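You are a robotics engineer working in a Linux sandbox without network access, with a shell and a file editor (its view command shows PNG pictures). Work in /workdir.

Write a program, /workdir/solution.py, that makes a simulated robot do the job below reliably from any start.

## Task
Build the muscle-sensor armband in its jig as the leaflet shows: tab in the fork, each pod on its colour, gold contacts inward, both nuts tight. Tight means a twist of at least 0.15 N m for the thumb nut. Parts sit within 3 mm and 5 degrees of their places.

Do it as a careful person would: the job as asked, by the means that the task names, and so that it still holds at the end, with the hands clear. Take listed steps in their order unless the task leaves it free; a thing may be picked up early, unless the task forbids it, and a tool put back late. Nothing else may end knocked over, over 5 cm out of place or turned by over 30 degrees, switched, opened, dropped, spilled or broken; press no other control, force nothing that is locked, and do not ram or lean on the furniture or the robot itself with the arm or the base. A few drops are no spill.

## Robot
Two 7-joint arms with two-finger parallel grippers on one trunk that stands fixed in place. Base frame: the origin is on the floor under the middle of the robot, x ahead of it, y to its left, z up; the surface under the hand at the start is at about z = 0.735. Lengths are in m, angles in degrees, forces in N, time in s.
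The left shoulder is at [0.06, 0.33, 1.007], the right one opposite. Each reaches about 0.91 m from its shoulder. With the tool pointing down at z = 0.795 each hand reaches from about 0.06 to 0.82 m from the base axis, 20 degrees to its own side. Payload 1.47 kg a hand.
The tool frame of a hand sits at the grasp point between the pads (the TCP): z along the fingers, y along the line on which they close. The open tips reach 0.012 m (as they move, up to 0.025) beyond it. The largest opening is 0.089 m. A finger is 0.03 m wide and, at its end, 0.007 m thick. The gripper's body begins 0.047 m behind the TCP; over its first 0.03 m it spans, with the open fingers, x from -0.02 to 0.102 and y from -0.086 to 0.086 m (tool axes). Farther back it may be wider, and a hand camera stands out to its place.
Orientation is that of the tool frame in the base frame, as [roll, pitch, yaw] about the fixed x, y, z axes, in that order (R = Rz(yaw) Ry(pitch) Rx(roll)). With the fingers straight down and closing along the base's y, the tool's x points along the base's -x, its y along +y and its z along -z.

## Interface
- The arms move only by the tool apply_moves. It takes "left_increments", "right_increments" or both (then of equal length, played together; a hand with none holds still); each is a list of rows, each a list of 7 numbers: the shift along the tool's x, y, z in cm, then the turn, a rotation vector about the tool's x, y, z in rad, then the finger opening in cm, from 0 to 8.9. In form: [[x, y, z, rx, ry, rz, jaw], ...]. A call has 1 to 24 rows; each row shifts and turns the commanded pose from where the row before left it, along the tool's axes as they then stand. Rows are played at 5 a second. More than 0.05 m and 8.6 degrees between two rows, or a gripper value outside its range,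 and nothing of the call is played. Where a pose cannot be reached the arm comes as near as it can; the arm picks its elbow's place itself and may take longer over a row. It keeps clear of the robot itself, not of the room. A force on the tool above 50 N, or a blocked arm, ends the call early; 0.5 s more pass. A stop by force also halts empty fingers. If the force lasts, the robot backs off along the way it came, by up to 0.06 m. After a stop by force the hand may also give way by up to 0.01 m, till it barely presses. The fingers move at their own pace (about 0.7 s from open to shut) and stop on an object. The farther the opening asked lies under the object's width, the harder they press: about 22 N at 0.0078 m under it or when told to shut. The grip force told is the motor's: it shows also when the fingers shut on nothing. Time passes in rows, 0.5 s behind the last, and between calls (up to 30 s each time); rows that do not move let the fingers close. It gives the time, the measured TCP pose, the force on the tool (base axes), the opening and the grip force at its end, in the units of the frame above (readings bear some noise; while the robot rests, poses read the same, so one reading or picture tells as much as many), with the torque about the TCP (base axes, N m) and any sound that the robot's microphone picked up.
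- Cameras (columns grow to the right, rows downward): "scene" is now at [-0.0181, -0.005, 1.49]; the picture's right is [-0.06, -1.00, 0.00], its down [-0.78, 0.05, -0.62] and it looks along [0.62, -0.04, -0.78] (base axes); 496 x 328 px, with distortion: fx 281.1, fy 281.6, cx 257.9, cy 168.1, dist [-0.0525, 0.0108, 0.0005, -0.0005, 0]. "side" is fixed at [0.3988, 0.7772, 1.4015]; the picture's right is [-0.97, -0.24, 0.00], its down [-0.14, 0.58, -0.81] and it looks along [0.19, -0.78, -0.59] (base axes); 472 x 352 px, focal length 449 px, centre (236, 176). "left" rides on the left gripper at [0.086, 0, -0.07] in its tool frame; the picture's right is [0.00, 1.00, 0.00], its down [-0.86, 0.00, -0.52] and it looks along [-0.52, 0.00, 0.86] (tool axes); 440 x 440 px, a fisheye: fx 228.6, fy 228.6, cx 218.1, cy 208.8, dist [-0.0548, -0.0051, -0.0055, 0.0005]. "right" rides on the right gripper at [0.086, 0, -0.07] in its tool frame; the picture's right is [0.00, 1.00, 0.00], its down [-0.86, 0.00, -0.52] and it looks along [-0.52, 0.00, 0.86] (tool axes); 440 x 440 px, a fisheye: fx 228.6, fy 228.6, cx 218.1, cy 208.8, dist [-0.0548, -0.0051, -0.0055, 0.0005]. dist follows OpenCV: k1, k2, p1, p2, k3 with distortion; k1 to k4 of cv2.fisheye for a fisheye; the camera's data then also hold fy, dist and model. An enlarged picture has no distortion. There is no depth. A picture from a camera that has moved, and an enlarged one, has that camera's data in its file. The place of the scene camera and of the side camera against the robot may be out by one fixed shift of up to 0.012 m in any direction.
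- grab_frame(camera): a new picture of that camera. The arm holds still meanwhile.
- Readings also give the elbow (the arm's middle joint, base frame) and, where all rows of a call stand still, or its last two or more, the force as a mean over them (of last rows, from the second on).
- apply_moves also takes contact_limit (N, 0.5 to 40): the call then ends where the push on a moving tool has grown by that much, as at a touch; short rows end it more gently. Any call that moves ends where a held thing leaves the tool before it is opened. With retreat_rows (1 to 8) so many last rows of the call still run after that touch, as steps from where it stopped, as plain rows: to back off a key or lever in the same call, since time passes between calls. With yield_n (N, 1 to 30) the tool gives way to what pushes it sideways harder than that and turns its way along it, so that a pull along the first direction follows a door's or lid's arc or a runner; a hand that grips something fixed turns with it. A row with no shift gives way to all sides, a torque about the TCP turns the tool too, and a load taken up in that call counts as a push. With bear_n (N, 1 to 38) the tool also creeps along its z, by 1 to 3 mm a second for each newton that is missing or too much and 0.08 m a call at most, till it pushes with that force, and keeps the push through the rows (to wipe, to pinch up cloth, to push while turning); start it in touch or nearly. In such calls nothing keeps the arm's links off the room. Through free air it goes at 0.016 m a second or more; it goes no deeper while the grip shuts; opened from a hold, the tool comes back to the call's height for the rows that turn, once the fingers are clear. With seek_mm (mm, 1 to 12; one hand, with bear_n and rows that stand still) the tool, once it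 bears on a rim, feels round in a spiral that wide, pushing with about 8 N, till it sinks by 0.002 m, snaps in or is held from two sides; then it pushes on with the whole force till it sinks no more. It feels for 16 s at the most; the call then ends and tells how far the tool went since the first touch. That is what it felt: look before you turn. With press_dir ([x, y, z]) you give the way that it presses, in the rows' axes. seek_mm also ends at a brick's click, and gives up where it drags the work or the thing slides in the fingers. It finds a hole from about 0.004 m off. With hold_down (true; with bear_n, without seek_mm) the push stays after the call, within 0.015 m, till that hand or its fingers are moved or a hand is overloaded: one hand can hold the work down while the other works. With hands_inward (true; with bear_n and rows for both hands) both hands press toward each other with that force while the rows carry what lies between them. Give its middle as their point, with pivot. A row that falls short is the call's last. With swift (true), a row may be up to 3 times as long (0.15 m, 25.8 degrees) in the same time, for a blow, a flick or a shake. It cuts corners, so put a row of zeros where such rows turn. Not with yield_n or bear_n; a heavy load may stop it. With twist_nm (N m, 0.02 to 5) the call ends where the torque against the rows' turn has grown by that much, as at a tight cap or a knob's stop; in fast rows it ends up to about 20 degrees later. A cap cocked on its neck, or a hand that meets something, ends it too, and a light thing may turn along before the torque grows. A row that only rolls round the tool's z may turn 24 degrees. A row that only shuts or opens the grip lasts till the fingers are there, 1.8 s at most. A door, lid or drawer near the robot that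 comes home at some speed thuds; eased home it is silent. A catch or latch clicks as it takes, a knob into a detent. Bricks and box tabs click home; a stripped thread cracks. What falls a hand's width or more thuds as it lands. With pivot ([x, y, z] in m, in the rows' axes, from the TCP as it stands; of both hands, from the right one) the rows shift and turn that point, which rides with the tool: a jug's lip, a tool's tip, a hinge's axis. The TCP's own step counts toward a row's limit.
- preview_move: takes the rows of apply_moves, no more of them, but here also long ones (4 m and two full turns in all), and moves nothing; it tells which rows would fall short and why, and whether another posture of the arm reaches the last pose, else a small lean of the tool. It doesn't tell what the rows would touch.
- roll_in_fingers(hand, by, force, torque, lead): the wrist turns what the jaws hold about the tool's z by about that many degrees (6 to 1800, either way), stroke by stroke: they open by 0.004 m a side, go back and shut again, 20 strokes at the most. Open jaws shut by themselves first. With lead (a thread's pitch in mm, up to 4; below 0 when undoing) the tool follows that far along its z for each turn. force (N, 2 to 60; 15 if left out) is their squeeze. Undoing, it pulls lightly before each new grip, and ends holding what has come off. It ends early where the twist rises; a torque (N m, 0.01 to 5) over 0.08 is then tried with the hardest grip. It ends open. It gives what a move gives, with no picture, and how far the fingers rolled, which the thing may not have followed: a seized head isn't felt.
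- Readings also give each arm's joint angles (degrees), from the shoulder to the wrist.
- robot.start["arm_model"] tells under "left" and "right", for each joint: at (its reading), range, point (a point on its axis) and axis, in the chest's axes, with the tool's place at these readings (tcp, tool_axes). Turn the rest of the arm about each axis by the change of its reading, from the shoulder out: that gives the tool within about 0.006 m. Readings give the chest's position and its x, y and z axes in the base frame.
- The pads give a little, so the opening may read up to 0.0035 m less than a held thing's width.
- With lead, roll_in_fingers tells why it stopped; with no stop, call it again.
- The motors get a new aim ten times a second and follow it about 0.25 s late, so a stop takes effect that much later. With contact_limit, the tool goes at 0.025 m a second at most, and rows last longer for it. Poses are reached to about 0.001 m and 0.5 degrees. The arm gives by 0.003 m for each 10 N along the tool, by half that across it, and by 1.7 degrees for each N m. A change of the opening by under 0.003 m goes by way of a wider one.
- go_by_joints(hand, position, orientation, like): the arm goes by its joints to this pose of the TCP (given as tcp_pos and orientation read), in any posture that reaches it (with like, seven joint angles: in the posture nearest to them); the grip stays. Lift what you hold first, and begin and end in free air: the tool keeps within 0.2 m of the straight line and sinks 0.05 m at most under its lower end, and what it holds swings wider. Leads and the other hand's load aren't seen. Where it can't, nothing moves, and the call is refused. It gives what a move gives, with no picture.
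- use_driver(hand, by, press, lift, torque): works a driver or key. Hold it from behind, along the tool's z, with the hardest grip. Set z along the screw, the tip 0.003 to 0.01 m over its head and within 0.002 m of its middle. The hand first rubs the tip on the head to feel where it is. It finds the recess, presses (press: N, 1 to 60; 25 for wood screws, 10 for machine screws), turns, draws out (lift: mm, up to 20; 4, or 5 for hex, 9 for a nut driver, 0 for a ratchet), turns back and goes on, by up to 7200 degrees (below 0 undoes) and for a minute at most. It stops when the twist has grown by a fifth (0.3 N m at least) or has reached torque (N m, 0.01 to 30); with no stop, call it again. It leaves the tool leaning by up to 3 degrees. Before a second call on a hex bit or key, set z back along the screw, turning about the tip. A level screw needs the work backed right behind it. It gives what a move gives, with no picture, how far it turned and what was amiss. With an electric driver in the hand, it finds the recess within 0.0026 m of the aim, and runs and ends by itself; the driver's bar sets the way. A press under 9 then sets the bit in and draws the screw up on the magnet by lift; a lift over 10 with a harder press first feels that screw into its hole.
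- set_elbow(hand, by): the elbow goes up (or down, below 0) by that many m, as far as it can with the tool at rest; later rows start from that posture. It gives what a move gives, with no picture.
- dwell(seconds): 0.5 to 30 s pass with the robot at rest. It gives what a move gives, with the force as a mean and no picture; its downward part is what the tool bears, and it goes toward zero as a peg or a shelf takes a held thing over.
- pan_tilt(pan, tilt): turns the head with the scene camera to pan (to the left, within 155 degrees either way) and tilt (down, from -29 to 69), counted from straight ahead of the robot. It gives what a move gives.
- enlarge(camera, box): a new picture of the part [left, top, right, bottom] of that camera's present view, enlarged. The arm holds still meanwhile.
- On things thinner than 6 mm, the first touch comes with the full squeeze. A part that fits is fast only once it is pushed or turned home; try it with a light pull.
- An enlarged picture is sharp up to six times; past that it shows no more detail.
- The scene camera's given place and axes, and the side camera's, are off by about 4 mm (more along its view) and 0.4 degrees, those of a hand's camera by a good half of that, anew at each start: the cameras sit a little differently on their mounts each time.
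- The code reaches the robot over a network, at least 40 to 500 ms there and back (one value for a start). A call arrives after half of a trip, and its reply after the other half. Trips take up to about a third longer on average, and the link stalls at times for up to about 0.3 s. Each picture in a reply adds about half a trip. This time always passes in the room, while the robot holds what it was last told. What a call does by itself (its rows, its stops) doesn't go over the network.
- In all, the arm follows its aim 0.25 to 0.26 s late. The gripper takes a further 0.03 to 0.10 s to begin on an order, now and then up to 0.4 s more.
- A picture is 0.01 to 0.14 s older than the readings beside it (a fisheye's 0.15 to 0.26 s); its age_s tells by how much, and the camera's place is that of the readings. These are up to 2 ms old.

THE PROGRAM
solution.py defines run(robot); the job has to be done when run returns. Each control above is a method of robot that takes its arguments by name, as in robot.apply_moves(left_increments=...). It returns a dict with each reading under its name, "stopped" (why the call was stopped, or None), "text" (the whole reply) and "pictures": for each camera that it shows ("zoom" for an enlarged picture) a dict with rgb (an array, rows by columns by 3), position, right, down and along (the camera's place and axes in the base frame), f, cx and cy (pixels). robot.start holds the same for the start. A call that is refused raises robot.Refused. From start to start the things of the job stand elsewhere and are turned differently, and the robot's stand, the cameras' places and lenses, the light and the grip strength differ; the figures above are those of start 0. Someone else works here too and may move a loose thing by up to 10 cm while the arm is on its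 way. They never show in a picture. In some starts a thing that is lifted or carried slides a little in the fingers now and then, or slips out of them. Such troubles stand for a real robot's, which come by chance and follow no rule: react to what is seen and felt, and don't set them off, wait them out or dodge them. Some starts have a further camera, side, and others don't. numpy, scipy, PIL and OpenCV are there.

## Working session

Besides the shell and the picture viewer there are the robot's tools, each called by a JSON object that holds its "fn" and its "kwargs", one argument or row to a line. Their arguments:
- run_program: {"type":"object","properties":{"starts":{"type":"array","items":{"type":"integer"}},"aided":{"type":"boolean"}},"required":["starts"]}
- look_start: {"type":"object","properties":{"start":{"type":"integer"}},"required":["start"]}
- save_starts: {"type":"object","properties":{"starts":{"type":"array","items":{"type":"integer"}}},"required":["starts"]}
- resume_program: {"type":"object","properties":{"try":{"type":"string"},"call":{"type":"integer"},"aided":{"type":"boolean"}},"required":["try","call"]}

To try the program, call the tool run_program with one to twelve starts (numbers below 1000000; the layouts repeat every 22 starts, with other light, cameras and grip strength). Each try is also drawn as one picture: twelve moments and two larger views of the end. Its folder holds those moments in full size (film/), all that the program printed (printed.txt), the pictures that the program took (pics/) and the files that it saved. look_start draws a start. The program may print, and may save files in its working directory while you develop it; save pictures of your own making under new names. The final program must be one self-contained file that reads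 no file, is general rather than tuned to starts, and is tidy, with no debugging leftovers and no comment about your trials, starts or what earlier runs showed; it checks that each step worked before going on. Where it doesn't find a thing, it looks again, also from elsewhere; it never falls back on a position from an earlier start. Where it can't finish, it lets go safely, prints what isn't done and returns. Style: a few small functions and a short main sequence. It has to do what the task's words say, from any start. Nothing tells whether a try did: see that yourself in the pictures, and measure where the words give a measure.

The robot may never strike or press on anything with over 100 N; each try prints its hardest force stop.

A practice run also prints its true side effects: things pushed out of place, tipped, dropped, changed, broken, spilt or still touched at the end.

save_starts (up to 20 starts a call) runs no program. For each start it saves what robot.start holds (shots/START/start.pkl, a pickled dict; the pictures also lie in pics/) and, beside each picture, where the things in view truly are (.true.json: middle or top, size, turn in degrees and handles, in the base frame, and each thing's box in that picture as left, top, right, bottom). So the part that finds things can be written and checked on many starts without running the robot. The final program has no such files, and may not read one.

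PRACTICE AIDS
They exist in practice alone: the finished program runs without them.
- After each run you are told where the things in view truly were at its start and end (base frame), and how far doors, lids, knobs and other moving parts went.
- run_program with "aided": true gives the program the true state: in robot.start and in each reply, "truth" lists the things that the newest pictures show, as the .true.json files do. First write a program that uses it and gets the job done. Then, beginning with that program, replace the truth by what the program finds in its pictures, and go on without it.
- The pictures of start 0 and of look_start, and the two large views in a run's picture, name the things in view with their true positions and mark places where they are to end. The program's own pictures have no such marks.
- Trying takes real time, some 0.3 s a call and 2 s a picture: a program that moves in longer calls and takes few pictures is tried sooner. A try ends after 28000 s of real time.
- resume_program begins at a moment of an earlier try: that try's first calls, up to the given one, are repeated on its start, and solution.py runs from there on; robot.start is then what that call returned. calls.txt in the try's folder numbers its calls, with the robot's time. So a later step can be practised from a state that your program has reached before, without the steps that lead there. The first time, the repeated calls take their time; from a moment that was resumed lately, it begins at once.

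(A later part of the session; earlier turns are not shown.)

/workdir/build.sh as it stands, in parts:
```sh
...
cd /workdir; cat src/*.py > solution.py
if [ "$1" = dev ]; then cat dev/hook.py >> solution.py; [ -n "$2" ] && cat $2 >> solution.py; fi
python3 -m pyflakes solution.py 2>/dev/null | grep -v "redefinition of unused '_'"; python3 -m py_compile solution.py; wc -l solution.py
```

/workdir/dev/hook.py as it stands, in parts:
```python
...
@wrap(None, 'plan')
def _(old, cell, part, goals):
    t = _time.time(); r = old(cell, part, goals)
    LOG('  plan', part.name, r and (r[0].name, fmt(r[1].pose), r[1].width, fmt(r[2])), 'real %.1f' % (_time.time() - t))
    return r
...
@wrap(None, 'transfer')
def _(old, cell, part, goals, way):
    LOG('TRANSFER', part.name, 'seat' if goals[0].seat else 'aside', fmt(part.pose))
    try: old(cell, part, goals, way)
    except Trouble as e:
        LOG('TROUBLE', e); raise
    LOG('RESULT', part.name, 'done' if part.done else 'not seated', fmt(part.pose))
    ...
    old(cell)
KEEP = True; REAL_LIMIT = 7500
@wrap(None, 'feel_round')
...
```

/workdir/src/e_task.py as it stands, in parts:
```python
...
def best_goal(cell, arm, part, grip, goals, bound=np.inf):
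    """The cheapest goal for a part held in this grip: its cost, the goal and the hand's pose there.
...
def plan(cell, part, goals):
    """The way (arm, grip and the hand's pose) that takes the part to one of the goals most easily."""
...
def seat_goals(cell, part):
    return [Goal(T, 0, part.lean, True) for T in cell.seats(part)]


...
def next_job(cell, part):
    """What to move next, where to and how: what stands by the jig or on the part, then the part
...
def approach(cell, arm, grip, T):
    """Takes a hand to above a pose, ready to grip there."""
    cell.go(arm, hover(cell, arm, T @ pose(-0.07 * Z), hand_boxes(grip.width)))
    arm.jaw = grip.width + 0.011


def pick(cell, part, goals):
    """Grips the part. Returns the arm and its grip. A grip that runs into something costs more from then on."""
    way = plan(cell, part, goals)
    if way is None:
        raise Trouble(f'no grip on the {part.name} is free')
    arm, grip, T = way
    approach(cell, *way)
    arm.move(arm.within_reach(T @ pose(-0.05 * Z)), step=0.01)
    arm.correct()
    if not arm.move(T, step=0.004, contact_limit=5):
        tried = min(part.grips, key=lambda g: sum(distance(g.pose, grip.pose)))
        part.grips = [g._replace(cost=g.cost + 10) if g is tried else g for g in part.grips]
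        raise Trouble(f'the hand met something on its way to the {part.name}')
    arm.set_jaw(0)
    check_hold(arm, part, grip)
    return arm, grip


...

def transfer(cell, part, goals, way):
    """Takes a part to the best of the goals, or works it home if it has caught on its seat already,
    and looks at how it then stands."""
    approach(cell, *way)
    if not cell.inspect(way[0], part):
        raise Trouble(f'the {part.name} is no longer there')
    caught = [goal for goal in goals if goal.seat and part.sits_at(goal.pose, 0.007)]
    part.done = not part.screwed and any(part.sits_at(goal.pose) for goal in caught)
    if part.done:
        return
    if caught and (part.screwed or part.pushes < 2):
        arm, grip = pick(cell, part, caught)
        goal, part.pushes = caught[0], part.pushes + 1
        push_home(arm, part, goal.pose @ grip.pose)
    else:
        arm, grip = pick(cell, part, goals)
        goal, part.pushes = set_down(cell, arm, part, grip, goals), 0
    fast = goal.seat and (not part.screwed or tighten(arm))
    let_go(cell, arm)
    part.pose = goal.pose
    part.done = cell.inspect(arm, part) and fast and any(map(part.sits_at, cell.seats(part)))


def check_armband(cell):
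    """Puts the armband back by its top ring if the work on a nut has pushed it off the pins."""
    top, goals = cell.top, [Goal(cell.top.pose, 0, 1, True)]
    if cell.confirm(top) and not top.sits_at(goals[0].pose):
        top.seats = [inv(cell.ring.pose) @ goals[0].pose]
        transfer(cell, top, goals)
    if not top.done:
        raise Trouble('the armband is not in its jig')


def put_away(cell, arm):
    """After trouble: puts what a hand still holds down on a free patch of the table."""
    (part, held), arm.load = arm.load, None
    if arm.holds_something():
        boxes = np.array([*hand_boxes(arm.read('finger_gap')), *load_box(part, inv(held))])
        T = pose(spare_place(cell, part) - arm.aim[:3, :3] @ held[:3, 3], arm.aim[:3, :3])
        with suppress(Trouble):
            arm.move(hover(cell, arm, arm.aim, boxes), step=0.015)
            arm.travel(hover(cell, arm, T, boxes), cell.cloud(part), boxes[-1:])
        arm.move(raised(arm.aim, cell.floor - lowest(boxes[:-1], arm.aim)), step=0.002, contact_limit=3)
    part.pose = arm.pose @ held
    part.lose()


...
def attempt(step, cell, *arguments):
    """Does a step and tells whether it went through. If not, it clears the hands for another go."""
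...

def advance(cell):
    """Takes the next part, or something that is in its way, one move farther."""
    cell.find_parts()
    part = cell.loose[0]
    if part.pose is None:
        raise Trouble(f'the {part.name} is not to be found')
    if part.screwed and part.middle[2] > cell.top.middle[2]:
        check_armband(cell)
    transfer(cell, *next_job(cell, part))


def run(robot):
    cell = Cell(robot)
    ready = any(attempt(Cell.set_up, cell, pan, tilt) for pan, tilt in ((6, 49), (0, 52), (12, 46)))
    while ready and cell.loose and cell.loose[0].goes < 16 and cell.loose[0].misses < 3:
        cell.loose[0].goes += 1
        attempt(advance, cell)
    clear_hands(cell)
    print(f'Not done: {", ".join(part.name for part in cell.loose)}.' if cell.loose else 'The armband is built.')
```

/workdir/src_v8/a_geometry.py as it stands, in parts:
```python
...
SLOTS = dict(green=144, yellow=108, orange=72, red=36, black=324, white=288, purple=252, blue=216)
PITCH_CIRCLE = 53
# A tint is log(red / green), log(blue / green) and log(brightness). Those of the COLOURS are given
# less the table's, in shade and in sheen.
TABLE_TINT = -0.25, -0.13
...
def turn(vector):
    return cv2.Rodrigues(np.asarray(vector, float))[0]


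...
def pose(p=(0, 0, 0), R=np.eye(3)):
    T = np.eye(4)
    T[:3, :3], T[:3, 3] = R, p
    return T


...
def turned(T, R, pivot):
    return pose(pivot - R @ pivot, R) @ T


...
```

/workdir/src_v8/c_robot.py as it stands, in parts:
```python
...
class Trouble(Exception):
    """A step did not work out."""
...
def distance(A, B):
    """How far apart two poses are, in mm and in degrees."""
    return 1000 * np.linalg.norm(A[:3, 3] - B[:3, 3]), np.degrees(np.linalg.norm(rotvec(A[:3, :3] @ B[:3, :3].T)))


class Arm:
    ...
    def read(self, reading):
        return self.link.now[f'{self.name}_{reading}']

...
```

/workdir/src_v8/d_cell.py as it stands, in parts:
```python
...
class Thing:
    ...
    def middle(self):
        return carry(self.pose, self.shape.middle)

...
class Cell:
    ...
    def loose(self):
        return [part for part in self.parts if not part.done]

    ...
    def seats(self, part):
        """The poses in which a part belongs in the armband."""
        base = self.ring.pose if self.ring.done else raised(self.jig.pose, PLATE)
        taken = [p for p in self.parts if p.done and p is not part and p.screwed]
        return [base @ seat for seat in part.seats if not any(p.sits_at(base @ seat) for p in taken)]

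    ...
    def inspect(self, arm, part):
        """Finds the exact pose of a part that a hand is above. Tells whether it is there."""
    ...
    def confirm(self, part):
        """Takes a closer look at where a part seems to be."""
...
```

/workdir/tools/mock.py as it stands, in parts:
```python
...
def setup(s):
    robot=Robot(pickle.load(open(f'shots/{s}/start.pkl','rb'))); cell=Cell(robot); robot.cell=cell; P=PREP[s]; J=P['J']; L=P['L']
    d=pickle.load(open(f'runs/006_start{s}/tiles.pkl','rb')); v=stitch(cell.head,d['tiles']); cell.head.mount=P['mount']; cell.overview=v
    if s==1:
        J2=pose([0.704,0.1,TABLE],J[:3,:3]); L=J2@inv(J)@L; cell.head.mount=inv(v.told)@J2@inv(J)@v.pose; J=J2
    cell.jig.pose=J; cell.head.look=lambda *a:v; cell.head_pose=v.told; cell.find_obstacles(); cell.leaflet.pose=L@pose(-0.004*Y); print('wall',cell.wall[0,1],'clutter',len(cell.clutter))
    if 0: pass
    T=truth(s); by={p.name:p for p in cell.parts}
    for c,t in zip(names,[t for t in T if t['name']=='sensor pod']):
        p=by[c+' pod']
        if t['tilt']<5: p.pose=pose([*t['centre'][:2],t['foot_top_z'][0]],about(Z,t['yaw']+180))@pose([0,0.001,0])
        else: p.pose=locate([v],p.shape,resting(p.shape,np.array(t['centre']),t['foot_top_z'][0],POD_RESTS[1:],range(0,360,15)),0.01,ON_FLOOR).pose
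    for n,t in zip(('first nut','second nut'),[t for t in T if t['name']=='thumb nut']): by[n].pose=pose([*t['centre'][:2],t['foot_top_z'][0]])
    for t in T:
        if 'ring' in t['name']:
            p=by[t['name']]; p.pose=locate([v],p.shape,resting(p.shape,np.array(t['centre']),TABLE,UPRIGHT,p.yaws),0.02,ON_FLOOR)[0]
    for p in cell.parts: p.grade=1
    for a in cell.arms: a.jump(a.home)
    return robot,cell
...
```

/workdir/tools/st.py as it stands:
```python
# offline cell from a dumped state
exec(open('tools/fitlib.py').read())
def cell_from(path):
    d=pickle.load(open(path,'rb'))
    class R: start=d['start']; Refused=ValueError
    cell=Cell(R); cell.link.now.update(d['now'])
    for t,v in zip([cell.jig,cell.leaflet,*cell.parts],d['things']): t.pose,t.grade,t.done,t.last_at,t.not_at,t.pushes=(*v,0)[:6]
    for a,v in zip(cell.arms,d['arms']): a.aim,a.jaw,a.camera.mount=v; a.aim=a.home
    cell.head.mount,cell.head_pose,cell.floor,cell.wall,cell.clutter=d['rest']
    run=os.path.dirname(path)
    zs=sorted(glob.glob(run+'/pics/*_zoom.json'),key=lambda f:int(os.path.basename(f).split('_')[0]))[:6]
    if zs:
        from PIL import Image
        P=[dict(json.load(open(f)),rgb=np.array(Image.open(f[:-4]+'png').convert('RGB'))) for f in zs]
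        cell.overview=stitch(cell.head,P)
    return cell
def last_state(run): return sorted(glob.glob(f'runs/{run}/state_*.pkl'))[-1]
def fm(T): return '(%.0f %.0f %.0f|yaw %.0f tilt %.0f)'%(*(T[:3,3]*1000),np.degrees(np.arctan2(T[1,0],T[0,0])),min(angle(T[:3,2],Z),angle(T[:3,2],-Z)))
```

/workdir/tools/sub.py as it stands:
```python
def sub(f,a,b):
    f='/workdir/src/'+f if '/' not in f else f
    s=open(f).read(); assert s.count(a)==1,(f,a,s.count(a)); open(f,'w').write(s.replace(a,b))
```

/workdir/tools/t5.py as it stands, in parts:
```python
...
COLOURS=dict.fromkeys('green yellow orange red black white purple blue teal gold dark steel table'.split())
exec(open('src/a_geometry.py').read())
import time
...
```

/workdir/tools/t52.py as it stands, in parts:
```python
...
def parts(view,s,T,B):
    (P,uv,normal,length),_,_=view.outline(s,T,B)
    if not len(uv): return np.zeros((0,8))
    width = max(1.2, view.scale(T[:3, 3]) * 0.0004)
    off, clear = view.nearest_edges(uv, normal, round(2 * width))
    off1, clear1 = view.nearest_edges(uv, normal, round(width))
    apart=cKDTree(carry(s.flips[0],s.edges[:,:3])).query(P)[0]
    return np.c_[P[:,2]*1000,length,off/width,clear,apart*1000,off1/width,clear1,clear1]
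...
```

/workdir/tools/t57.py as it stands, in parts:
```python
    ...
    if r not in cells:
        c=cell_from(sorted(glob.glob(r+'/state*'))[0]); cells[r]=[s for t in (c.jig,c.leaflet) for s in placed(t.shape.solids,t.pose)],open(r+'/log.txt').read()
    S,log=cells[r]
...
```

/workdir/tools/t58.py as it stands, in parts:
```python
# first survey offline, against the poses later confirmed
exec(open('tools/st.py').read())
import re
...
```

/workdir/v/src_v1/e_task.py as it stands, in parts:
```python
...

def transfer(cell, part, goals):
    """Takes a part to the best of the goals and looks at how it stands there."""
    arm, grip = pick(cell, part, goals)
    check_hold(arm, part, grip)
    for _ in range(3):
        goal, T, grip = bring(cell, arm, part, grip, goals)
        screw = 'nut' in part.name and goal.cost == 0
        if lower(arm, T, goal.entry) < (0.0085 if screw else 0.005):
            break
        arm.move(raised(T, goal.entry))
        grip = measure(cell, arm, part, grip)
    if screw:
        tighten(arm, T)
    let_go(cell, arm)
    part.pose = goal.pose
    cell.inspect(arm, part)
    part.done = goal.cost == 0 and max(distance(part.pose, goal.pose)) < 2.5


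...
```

```bash
cd /workdir && cat > /tmp/e.py <<'EOF'
exec(open('/workdir/tools/sub.py').read())
s=open('src/e_task.py').read()
a=s.index('def check_armband'); b=s.index('def put_away'); open('src/e_task.py','w').write(s[:a]+s[b:])
sub('e_task.py','''def transfer(cell, part, goals, way):''','''def transfer(cell, part, goals):''')
sub('e_task.py','''    approach(cell, *way)
    if not cell.inspect(way[0], part):
        raise Trouble(f'the {part.name} is no longer there')
    caught =''','''    caught =''')
sub('e_task.py','''    transfer(cell, *next_job(cell, part))
''','''    part, goals, way = next_job(cell, part)
    approach(cell, *way)
    if not cell.inspect(way[0], part):
        raise Trouble(f'the {part.name} is no longer there')
    transfer(cell, part, goals)
''')
sub('e_task.py','''def advance(cell):''','''def check_armband(cell):
    """Puts the armband back by its top ring if the work on a nut has pushed it off the pins."""
    top = cell.top
    for _ in range(3):
        if cell.confirm(top):
            attempt(transfer, cell, top, [min(seat_goals(cell, top), key=lambda g: distance(g.pose, top.pose)[1])])
        if top.done:
            return
    top.goes = MOST_GOES
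    raise Trouble('the armband is not in its jig')


def advance(cell):''')
sub('e_task.py','cell.loose[0].goes < 16 and cell.loose[0].misses < 3','cell.loose[0].goes < MOST_GOES and cell.loose[0].misses < MOST_MISSES')
sub('a_geometry.py','''PITCH_CIRCLE = 53
''','''PITCH_CIRCLE = 53
MOST_GOES, MOST_MISSES = 16, 3  # A part is given up after so many goes, or vain searches.
''')
s=open('dev/hook.py').read()
s=s.replace('def _(old, cell, part, goals, way):','def _(old, cell, part, goals):').replace('try: old(cell, part, goals, way)','try: old(cell, part, goals)').replace('REAL_LIMIT = 7500','REAL_LIMIT = 3600')
open('dev/hook.py','w').write(s)
EOF
python3 /tmp/e.py; ./build.sh; cat > /tmp/t.py <<'EOF'
exec(open('tools/st.py').read())
import re
def show(cell,part,goals,way):
    if not way: return 'NO WAY'
    _,goal,T=best_goal(cell,way[0],part,way[1],goals)
    return '%s grip %s hand %s -> %s %s'%(way[0].name,fm(way[1].pose),fm(way[2]),'SEAT' if goal.seat else 'spare',fm(goal.pose))
for r in sorted(glob.glob('runs/028*'))[int(sys.argv[1])::2]:
    L=open(r+'/log.txt').read()
    for name in ('first nut','second nut'):
        n=re.findall(r'state (\d+)',L[:L.index('TRANSFER %s seat'%name)])[-1]
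        cell=cell_from('%s/state_%04d.pkl'%(r,int(n))); part=cell.loose[0]
        if part.pose is None: continue
        m,goals,way=next_job(cell,part); s=show(cell,m,goals,way)
        if 'SEAT' not in s: print(r[5:],name,fm(part.pose),s,flush=True)
if sys.argv[1]=='0':
    cell=cell_from('runs/028_start37/state_0569.pkl'); top=cell.top; nut=cell.parts[-1]
    print(nut.middle[2]>top.middle[2])
    seat=min(cell.seats(nut),key=lambda T:distance(T,nut.pose)[1]); R=turn(np.cross(Z,nut.pose[:3,2]))
    top.pose=pose((nut.pose-seat)[:3,3])@turned(top.pose,R,seat[:3,3])
    goals=[min(seat_goals(cell, top), key=lambda g: distance(g.pose, top.pose)[1])]
    print('reseat',fm(top.pose),show(cell,top,goals,plan(cell,top,goals)))
EOF
(OMP_NUM_THREADS=1 python3 /tmp/t.py 0 & OMP_NUM_THREADS=1 python3 /tmp/t.py 1; wait)
```

```text
1488 solution.py
028_start24 first nut (666 -186 735|yaw -136 tilt 0) right grip (0 0 29|yaw 150 tilt 0) hand (666 -186 764|yaw 14 tilt 0) -> spare (534 30 735|yaw -135 tilt 0)
028_start25 second nut (772 -247 735|yaw -149 tilt 0) right grip (0 0 29|yaw 90 tilt 0) hand (772 -247 764|yaw -59 tilt 0) -> spare (498 110 735|yaw -90 tilt 0)
028_start34 first nut (880 -184 735|yaw -121 tilt 0) right grip (4 -3 33|yaw 150 tilt 31) hand (875 -186 768|yaw 29 tilt 31) -> spare (498 46 735|yaw -135 tilt 0)
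028_start34 second nut (708 -103 735|yaw -180 tilt 0) right grip (8 0 32|yaw 180 tilt 0) hand (700 -103 767|yaw 0 tilt 0) -> spare (498 46 735|yaw 180 tilt 0)
028_start36 first nut (812 -237 735|yaw 75 tilt 0) right grip (0 14 29|yaw -90 tilt 15) hand (799 -234 764|yaw -15 tilt 15) -> spare (478 -2 735|yaw 90 tilt 0)
028_start37 second nut (832 -271 735|yaw -91 tilt 0) right grip (7 -12 29|yaw 120 tilt 15) hand (820 -278 764|yaw 29 tilt 15) -> spare (486 130 735|yaw -135 tilt 0)
028_start36 second nut (706 -223 735|yaw -149 tilt 0) right grip (7 -4 32|yaw 150 tilt 0) hand (698 -224 767|yaw 1 tilt 0) -> spare (478 -2 735|yaw -135 tilt 0)
028_start54 second nut (780 -151 735|yaw -120 tilt 0) right grip (-1 2 33|yaw 120 tilt 15) hand (782 -151 768|yaw -0 tilt 15) -> spare (498 86 735|yaw -135 tilt 0)
028_start43 second nut (708 -212 735|yaw -149 tilt 0) right grip (7 -4 32|yaw 150 tilt 0) hand (700 -212 767|yaw 1 tilt 0) -> spare (498 -6 735|yaw -135 tilt 0)
028_start57 first nut (828 -177 735|yaw -31 tilt 0) right grip (-12 -7 29|yaw 30 tilt 15) hand (814 -177 764|yaw -1 tilt 15) -> spare (498 74 735|yaw -45 tilt 0)
028_start55 second nut (785 -159 735|yaw 59 tilt 0) right grip (-14 -0 29|yaw -0 tilt 15) hand (778 -171 764|yaw 59 tilt 15) -> spare (498 82 735|yaw 0 tilt 0)
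True
reseat (663 7 797|yaw 90 tilt 5) right grip (-43 31 28|yaw -126 tilt 0) hand (633 -33 830|yaw -36 tilt 5) -> SEAT (656 -0 789|yaw 90 tilt 0)
```

```bash
cd /workdir && wc -l solution.py src/*.py && grep -n "plan first nut\|RESULT first nut" runs/028_start24/log.txt | cut -c1-220 | head; grep -n "plan second nut\|RESULT second nut" runs/028_start25/log.txt | cut -c1-220 | head
```

```text
  1488 solution.py
   261 src/a_geometry.py
   315 src/b_vision.py
   209 src/c_robot.py
   360 src/d_cell.py
   343 src/e_task.py
  2976 total
437: 826.2   plan first nut ('right', '(0.0 0.0 29.0|yaw 120.0 tilt 0.0)', 0.0218, '(666.3 -185.9 764.0|yaw -15.7 tilt 0.0)') real 3.2
443: 838.1   plan first nut ('right', '(0.0 0.0 29.0|yaw -150.0 tilt 0.0)', 0.0218, '(665.6 -185.5 763.7|yaw -13.9 tilt 0.7)') real 3.8
460: 877.3 RESULT first nut not seated (498.5 102.2 734.6|yaw 134.3 tilt 0.3)
464: 881.0   plan first nut ('left', '(0.0 0.0 29.0|yaw -120.0 tilt 0.0)', 0.0218, '(498.7 102.1 763.6|yaw 14.3 tilt 0.3)') real 2.2
470: 892.3   plan first nut ('left', '(0.0 0.0 29.0|yaw -120.0 tilt 0.0)', 0.0218, '(498.2 102.1 763.8|yaw 15.6 tilt 0.3)') real 1.9
493:1069.7 RESULT first nut done (655.2 147.2 799.3|yaw 121.6 tilt 0.3)
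443:1239.0   plan second nut ('right', '(0.0 0.0 29.0|yaw 90.0 tilt 0.0)', 0.0218, '(771.8 -247.1 764.0|yaw -59.3 tilt 0.0)') real 2.5
449:1255.9   plan second nut ('right', '(0.0 0.0 29.0|yaw -30.0 tilt 0.0)', 0.0218, '(770.0 -248.7 765.0|yaw -45.3 tilt 0.2)') real 1.9
466:1298.5 RESULT second nut not seated (498.5 48.9 735.1|yaw 1.9 tilt 0.4)
470:1303.0   plan second nut ('left', '(0.0 0.0 29.0|yaw -0.0 tilt 0.0)', 0.0218, '(498.3 48.7 764.1|yaw 1.9 tilt 0.4)') real 1.5
476:1319.2   plan second nut ('left', '(0.0 0.0 29.0|yaw -90.0 tilt 0.0)', 0.0218, '(498.3 49.1 763.8|yaw -2.6 tilt 0.5)') real 1.2
499:1508.2 RESULT second nut done (654.5 153.2 799.1|yaw -59.0 tilt 0.6)
```

```bash
cd /workdir && cat src/e_task.py
```

```text
# ---------------------------------------------------------------- planning

def effort(cell, arm, T, gap, cloud, floor, lean, pivot, bound):
    """What a pose of the hand costs, and that pose leaned outward as far as the arm's reach needs."""
    if bound < 0:
        return np.inf, None
    axis, boxes = unit(np.cross(T[:3, 3] - arm.shoulder, Z)), hand_boxes(gap)
    for degrees in (d for d in (0, 1, 2, 3, 4, 5, 7, 9, 13, 17, 22) if d <= lean):
        P = turned(T, about(axis, degrees), pivot)
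        if min(arm.spare(P), arm.spare(raised(P, min(0.06, cell.floor + AIR - pivot[2])))) > 0:
            tilt, (mm, turning) = angle(P[:3, 2], -Z), distance(arm.aim, P)
            cost = tilt / 8 + degrees + degrees ** 3 / 60 + mm / 300 + turning / 150
            room = clearance(boxes, P, cloud) if cost < bound and tilt < 65 and lowest(boxes, P) > floor + 0.001 else 0
            if room > 0.0003:
                cost += 0.012 / (room + 0.0005) + 100 * (0.02 - clearance(boxes, P, cell.clutter))
                q = arm.posture(P) if cost < bound else None
                if q is not None and arm.posture(hover(cell, arm, P @ pose(-0.07 * Z), boxes)) is not None:
                    return cost + max(0, abs(q[6]) - 2.4) * 10, P
            break
    return np.inf, None


def best_goal(cell, arm, part, grip, goals, bound=np.inf):
    """The cheapest goal for a part held in this grip: its cost, the goal and the hand's pose there.
    A nut goes to its stud only if it is held straight, in the middle and by its whole rim."""
    best, cloud, (x, y, z) = (bound, None, None), cell.cloud(part), grip.pose[:3, 3]
    unfit = part.screwed and (angle(grip.pose[:3, 2], -Z) > 4.5 or np.hypot(x, y) > 0.003 or z > 0.032)
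    for goal in goals:
        if goal.cost < best[0] and not (unfit and goal.seat):
            cost, T = effort(cell, arm, goal.pose @ grip.pose, grip.width + 0.005, cloud, cell.floor, goal.lean,
                             goal.pose[:3, 3], best[0] - goal.cost)
            if goal.cost + cost < best[0]:
                best = goal.cost + cost, goal, T
    return best


def plan(cell, part, goals):
    """The way (arm, grip and the hand's pose) that takes the part to one of the goals most easily."""
    cloud, floor, best = cell.cloud(), part.cloud[:, 2].min(), (np.inf, None)
    cheapest = min(goal.cost for goal in goals)
    grips = [(angle((part.pose @ grip.pose)[:3, 2], -Z), grip) for grip in part.grips]
    grips = [grip for tilt, grip in sorted(grips, key=lambda g: g[0] / 8 + g[1].cost) if tilt < 65]
    for grip, arm in itertools.product(grips, cell.arms):
        cost, T = effort(cell, arm, part.pose @ grip.pose, grip.width + 0.011, cloud, floor, 22, part.middle,
                         best[0] - grip.cost - cheapest)
        if T is not None:
            grip = grip._replace(pose=inv(part.pose) @ T) if part.screwed else grip
            rest, goal, _ = best_goal(cell, arm, part, grip, goals, best[0] - cost - grip.cost)
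            if goal is not None:
                best = grip.cost + cost + rest, (arm, grip, T)
    return best[1]


def seat_goals(cell, part):
    return [Goal(T, 0, part.lean, True) for T in cell.seats(part)]


def spare_place(cell, part):
    """A free patch of the table, away from its edge and within reach of both hands."""
    grid, table = table_map(cell.overview, 'table')
    free = np.uint8(cv2.blur(table, (3, 3)) > 0.5)
    u, v = np.round((cell.cloud(part)[:, :2] - grid[0, 0, :2]) / 0.004).astype(int).T
    free[v.clip(0, len(free) - 1), u.clip(0, free.shape[1] - 1)] = free[:, 0] = 0
    room = cv2.distanceTransform(free, cv2.DIST_L2, 5) * 0.004 - part.shape.radius
    room = np.minimum(room, np.linalg.norm(grid - cell.jig.middle, axis=2) - 0.1 - part.shape.radius)
    off = np.linalg.norm((grid[..., :2] - [0.5, cell.jig.middle[1] / 2]) * [1.5, 0.5], axis=2)
    return grid.reshape(-1, 3)[(6 * np.minimum(room, 0.04) - off).argmax()]


def spare_goals(cell, part):
    """Poses on the spare place: upright if that can be, else with the top toward the robot. A nut is
    so low that tilted fingers may have to let it go just above the table."""
    poses = resting(part.shape, spare_place(cell, part), cell.floor, part.rests, range(0, 360, 45))
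    return [Goal(raised(T, drop), 50 + 0.6 * angle(T[:3, 2], Z) + angle(T[:3, 2], -X) / 5 + 1500 * drop, 0, False)
            for drop in ((0, 0.0065, 0.011) if part.screwed else (0, 0.003)) for T in poses]


def gap_between(a, b):
    return cKDTree(a[:, :2]).query(b[::3, :2])[0].min()


def next_job(cell, part):
    """What to move next, where to and how: what stands by the jig or on the part, then the part
    itself, then what keeps the hands from these."""
    base = carry(cell.jig.pose, np.r_[disc(20, 0), disc(65, 0, sides=40), rect(16, 17, 0, y=-72.5)] / 1000)
    others = [p for p in cell.loose if p is not part and p.pose is not None]
    first = [p for p in others if gap_between(base, p.cloud) < 0.025 and not (p.screwed and part.screwed)
             or gap_between(part.cloud, p.cloud) < 0.003 and p.small and p.middle[2] > part.pose[2, 3] + 0.004]
    wanted = [*sorted(first, key=lambda p: p.middle[0]), part]
    for mover in wanted + [p for p in others if any(gap_between(w.cloud, p.cloud) < 0.05 for w in wanted)]:
        goals = seat_goals(cell, part) * (mover is part) + spare_goals(cell, mover)
        way = plan(cell, mover, goals)
        if way:
            return mover, goals, way
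    cell.confirm(part)
    raise Trouble(f'no grip on the {part.name} is free')


# ---------------------------------------------------------------- handling

def hover(cell, arm, T, boxes):
    """The pose above this one in which the boxes pass over everything on the table."""
    return arm.within_reach(raised(T, max(0, cell.floor + AIR - lowest(boxes, T))))


def approach(cell, arm, grip, T):
    """Takes a hand to above a pose, ready to grip there."""
    cell.go(arm, hover(cell, arm, T @ pose(-0.07 * Z), hand_boxes(grip.width)))
    arm.jaw = grip.width + 0.011


def pick(cell, part, goals):
    """Grips the part. Returns the arm and its grip. A grip that runs into something costs more from then on."""
    way = plan(cell, part, goals)
    if way is None:
        raise Trouble(f'no grip on the {part.name} is free')
    arm, grip, T = way
    approach(cell, *way)
    arm.move(arm.within_reach(T @ pose(-0.05 * Z)), step=0.01)
    arm.correct()
    if not arm.move(T, step=0.004, contact_limit=5):
        tried = min(part.grips, key=lambda g: sum(distance(g.pose, grip.pose)))
        part.grips = [g._replace(cost=g.cost + 10) if g is tried else g for g in part.grips]
        raise Trouble(f'the hand met something on its way to the {part.name}')
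    arm.set_jaw(0)
    check_hold(arm, part, grip)
    return arm, grip


def load_box(part, hand):
    points = carry(inv(hand), part.shape.cloud)
    return np.array([np.c_[points.min(0), points.max(0)]])


def check_hold(arm, part, grip):
    if not (arm.holds_something() and -0.004 < arm.read('finger_gap') - grip.width < 0.003):
        raise Trouble(f'the {part.name} is not in the fingers')


def measure(cell, arm, part, grip):
    """The grip as the hand's camera shows it, for the part may have slid in the fingers."""
    tool, shape, blockers = arm.pose, part.shape, cell.blockers(part)
    part.pose, play = tool @ inv(grip.pose), slack([4, 1.5, 4], [0.5, 3, 0.5], tool[:3, :3])
    views = [arm.look(part.surroundings(0.008))]
    guesses = [pose(slid * tool[:3, 2]) @ turned(part.pose, about(tool[:3, 1], a), carry(tool, 0.018 * Z))
               for a in range(-30, 31, 5) for slid in (0, 0.006)]
    match = locate(views, shape, guesses, 0.008, play, blockers, also=[part.pose])
    check_hold(arm, part, grip)
    if match.grade < POOR and match.merit < 30:
        raise Trouble(f'the {part.name} has moved too far in the fingers')
    held = inv(tool) @ way_up(views, shape, match, part.pose, play, blockers).pose
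    centred = pose(-(held @ grip.pose)[1, 3] * Y) @ held
    part.pose = tool @ centred
    return grip._replace(pose=inv(centred))


def bring(cell, arm, part, grip, goals):
    """Carries the part to above the best goal that it can reach. Returns that goal, the hand's
    pose in it and the grip."""
    lifted = raised(arm.aim, 0.015)
    arm.move(lifted, hover(cell, arm, lifted, load_box(part, grip.pose)), step=0.015)
    for trip in range(5):
        arm.load = part, inv(grip.pose)
        check_hold(arm, part, grip)
        _, goal, T = best_goal(cell, arm, part, grip, goals)
        if goal is None:
            raise Trouble(f'the {part.name} cannot be set down as it is held')
        above = hover(cell, arm, T, load_box(part, grip.pose))
        if trip and max(distance(arm.aim, above)) < 15:
            arm.move(above)
            return goal, T, grip
        arm.travel(above, cell.cloud(part), load_box(part, grip.pose))
        grip = measure(cell, arm, part, grip)
    raise Trouble(f'the {part.name} does not get to its place')


def lower(arm, T, entry):
    """Goes down from so high above a pose to that pose, or to a touch. Tells how far it sank."""
    start = raised(T, entry)
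    if arm.move(raised(arm.aim, max(0, (start - arm.aim)[2, 3])), start, step=0.004, contact_limit=4):
        arm.correct()
        arm.move(start, raised(T, -0.002), step=0.001, contact_limit=4)
    return (start - arm.pose)[2, 3]


def feel_round(arm):
    """Lets a nut that bears on the tip of its stud feel for it in a spiral. Tells how far it sank."""
    before = arm.pose
    arm.move(arm.aim, bear_n=4, seek_mm=4)
    arm.aim = arm.pose
    return (before - arm.pose)[2, 3]


def push_home(arm, part, T):
    """Presses a part that has caught on its seat farther down; a nut is only put to its thread."""
    left = (arm.pose - T)[2, 3]
    if left > 0.0012:
        arm.move(raised(arm.aim, -left - 0.003), step=0.001, contact_limit=4 if part.screwed else 12)


def insert(arm, part, grip, T):
    """Feels for the seat, tap by tap where it is then most likely to be. Tells whether the part went in."""
    def catches(spot):
        return 1 / (1 + (np.linalg.norm(spots - spot, axis=1) / 0.0015) ** 6)
    spots = np.mgrid[-4:4.1:0.25, -4:4.1:0.25, :1].reshape(3, -1).T / 1000
    chance = np.exp(-(np.linalg.norm(spots, axis=1) / 0.0018) ** 2)
    for _ in range(7):
        sunk = lower(arm, pose(max(spots, key=lambda spot: chance @ catches(spot))) @ T, part.entry)
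        if part.screwed and 0.001 < sunk < 0.0057:
            sunk += feel_round(arm)
        check_hold(arm, part, grip)
        if sunk < 0.001:
            break
        if sunk > 0.0057:
            push_home(arm, part, T)
            if part.screwed or (arm.pose - T)[2, 3] < part.entry - 0.0075:
                return True
        chance *= 1 - 0.9 * catches((arm.pose - T)[:3, 3] * [1, 1, 0])
    return False


def set_down(cell, arm, part, grip, goals):
    """Takes the held part to the best goal that it can reach, and returns that goal."""
    for _ in range(3):
        goal, T, grip = bring(cell, arm, part, grip, goals)
        if insert(arm, part, grip, T) if goal.seat else lower(arm, T, 0.008) > 0.002:
            arm.load = None
            return goal
    raise Trouble(f'the {part.name} does not go down into its place')


def tighten(arm):
    """Turns the nut between the fingers till it resists. Tells whether it did."""
    for _ in range(8):
        reason = arm.link('roll_in_fingers', hand=arm.name, by=1800, force=15, torque=0.25, lead=0.8)['stopped']
        if reason:
            break
    arm.jaw, arm.aim = arm.read('finger_gap'), arm.pose
    return 'twist' in (reason or '')


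def let_go(cell, arm):
    """Opens the fingers a little and takes the hand up."""
    if arm.read('grasp_force') > 5:
        arm.set_jaw(arm.read('finger_gap') + 0.005)
    back = arm.within_reach(arm.aim @ pose(-0.04 * Z))
    arm.move(back, hover(cell, arm, back @ pose(-0.03 * Z), hand_boxes(arm.jaw)), step=0.015)


def transfer(cell, part, goals):
    """Takes a part to the best of the goals, or works it home if it has caught on its seat already,
    and looks at how it then stands."""
    caught = [goal for goal in goals if goal.seat and part.sits_at(goal.pose, 0.007)]
    part.done = not part.screwed and any(part.sits_at(goal.pose) for goal in caught)
    if part.done:
        return
    if caught and (part.screwed or part.pushes < 2):
        arm, grip = pick(cell, part, caught)
        goal, part.pushes = caught[0], part.pushes + 1
        push_home(arm, part, goal.pose @ grip.pose)
    else:
        arm, grip = pick(cell, part, goals)
        goal, part.pushes = set_down(cell, arm, part, grip, goals), 0
    fast = goal.seat and (not part.screwed or tighten(arm))
    let_go(cell, arm)
    part.pose = goal.pose
    part.done = cell.inspect(arm, part) and fast and any(map(part.sits_at, cell.seats(part)))


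def put_away(cell, arm):
    """After trouble: puts what a hand still holds down on a free patch of the table."""
    (part, held), arm.load = arm.load, None
    if arm.holds_something():
        boxes = np.array([*hand_boxes(arm.read('finger_gap')), *load_box(part, inv(held))])
        T = pose(spare_place(cell, part) - arm.aim[:3, :3] @ held[:3, 3], arm.aim[:3, :3])
        with suppress(Trouble):
            arm.move(hover(cell, arm, arm.aim, boxes), step=0.015)
            arm.travel(hover(cell, arm, T, boxes), cell.cloud(part), boxes[-1:])
        arm.move(raised(arm.aim, cell.floor - lowest(boxes[:-1], arm.aim)), step=0.002, contact_limit=3)
    part.pose = arm.pose @ held
    part.lose()


def clear_hands(cell):
    """Empties both hands and takes them out of the way, as far as that can be done."""
    for arm in cell.arms:
        if arm.load:
            with suppress(Trouble):
                put_away(cell, arm)
        if max(distance(arm.pose, arm.home)) > 15:
            with suppress(Trouble):
                let_go(cell, arm)
                cell.park(arm)


def attempt(step, cell, *arguments):
    """Does a step and tells whether it went through. If not, it clears the hands for another go."""
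    try:
        step(cell, *arguments)
        return True
    except Exception as trouble:
        print(f'A step failed: {trouble}.')
        clear_hands(cell)
        return False


def check_armband(cell):
    """Puts the armband back by its top ring if the work on a nut has pushed it off the pins."""
    top = cell.top
    for _ in range(3):
        if cell.confirm(top):
            attempt(transfer, cell, top, [min(seat_goals(cell, top), key=lambda g: distance(g.pose, top.pose)[1])])
        if top.done:
            return
    top.goes = MOST_GOES
    raise Trouble('the armband is not in its jig')


def advance(cell):
    """Takes the next part, or something that is in its way, one move farther."""
    cell.find_parts()
    part = cell.loose[0]
    if part.pose is None:
        raise Trouble(f'the {part.name} is not to be found')
    if part.screwed and part.middle[2] > cell.top.middle[2]:
        check_armband(cell)
    part, goals, way = next_job(cell, part)
    approach(cell, *way)
    if not cell.inspect(way[0], part):
        raise Trouble(f'the {part.name} is no longer there')
    transfer(cell, part, goals)


def run(robot):
    cell = Cell(robot)
    ready = any(attempt(Cell.set_up, cell, pan, tilt) for pan, tilt in ((6, 49), (0, 52), (12, 46)))
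    while ready and cell.loose and cell.loose[0].goes < MOST_GOES and cell.loose[0].misses < MOST_MISSES:
        cell.loose[0].goes += 1
        attempt(advance, cell)
    clear_hands(cell)
    print(f'Not done: {", ".join(part.name for part in cell.loose)}.' if cell.loose else 'The armband is built.')
```

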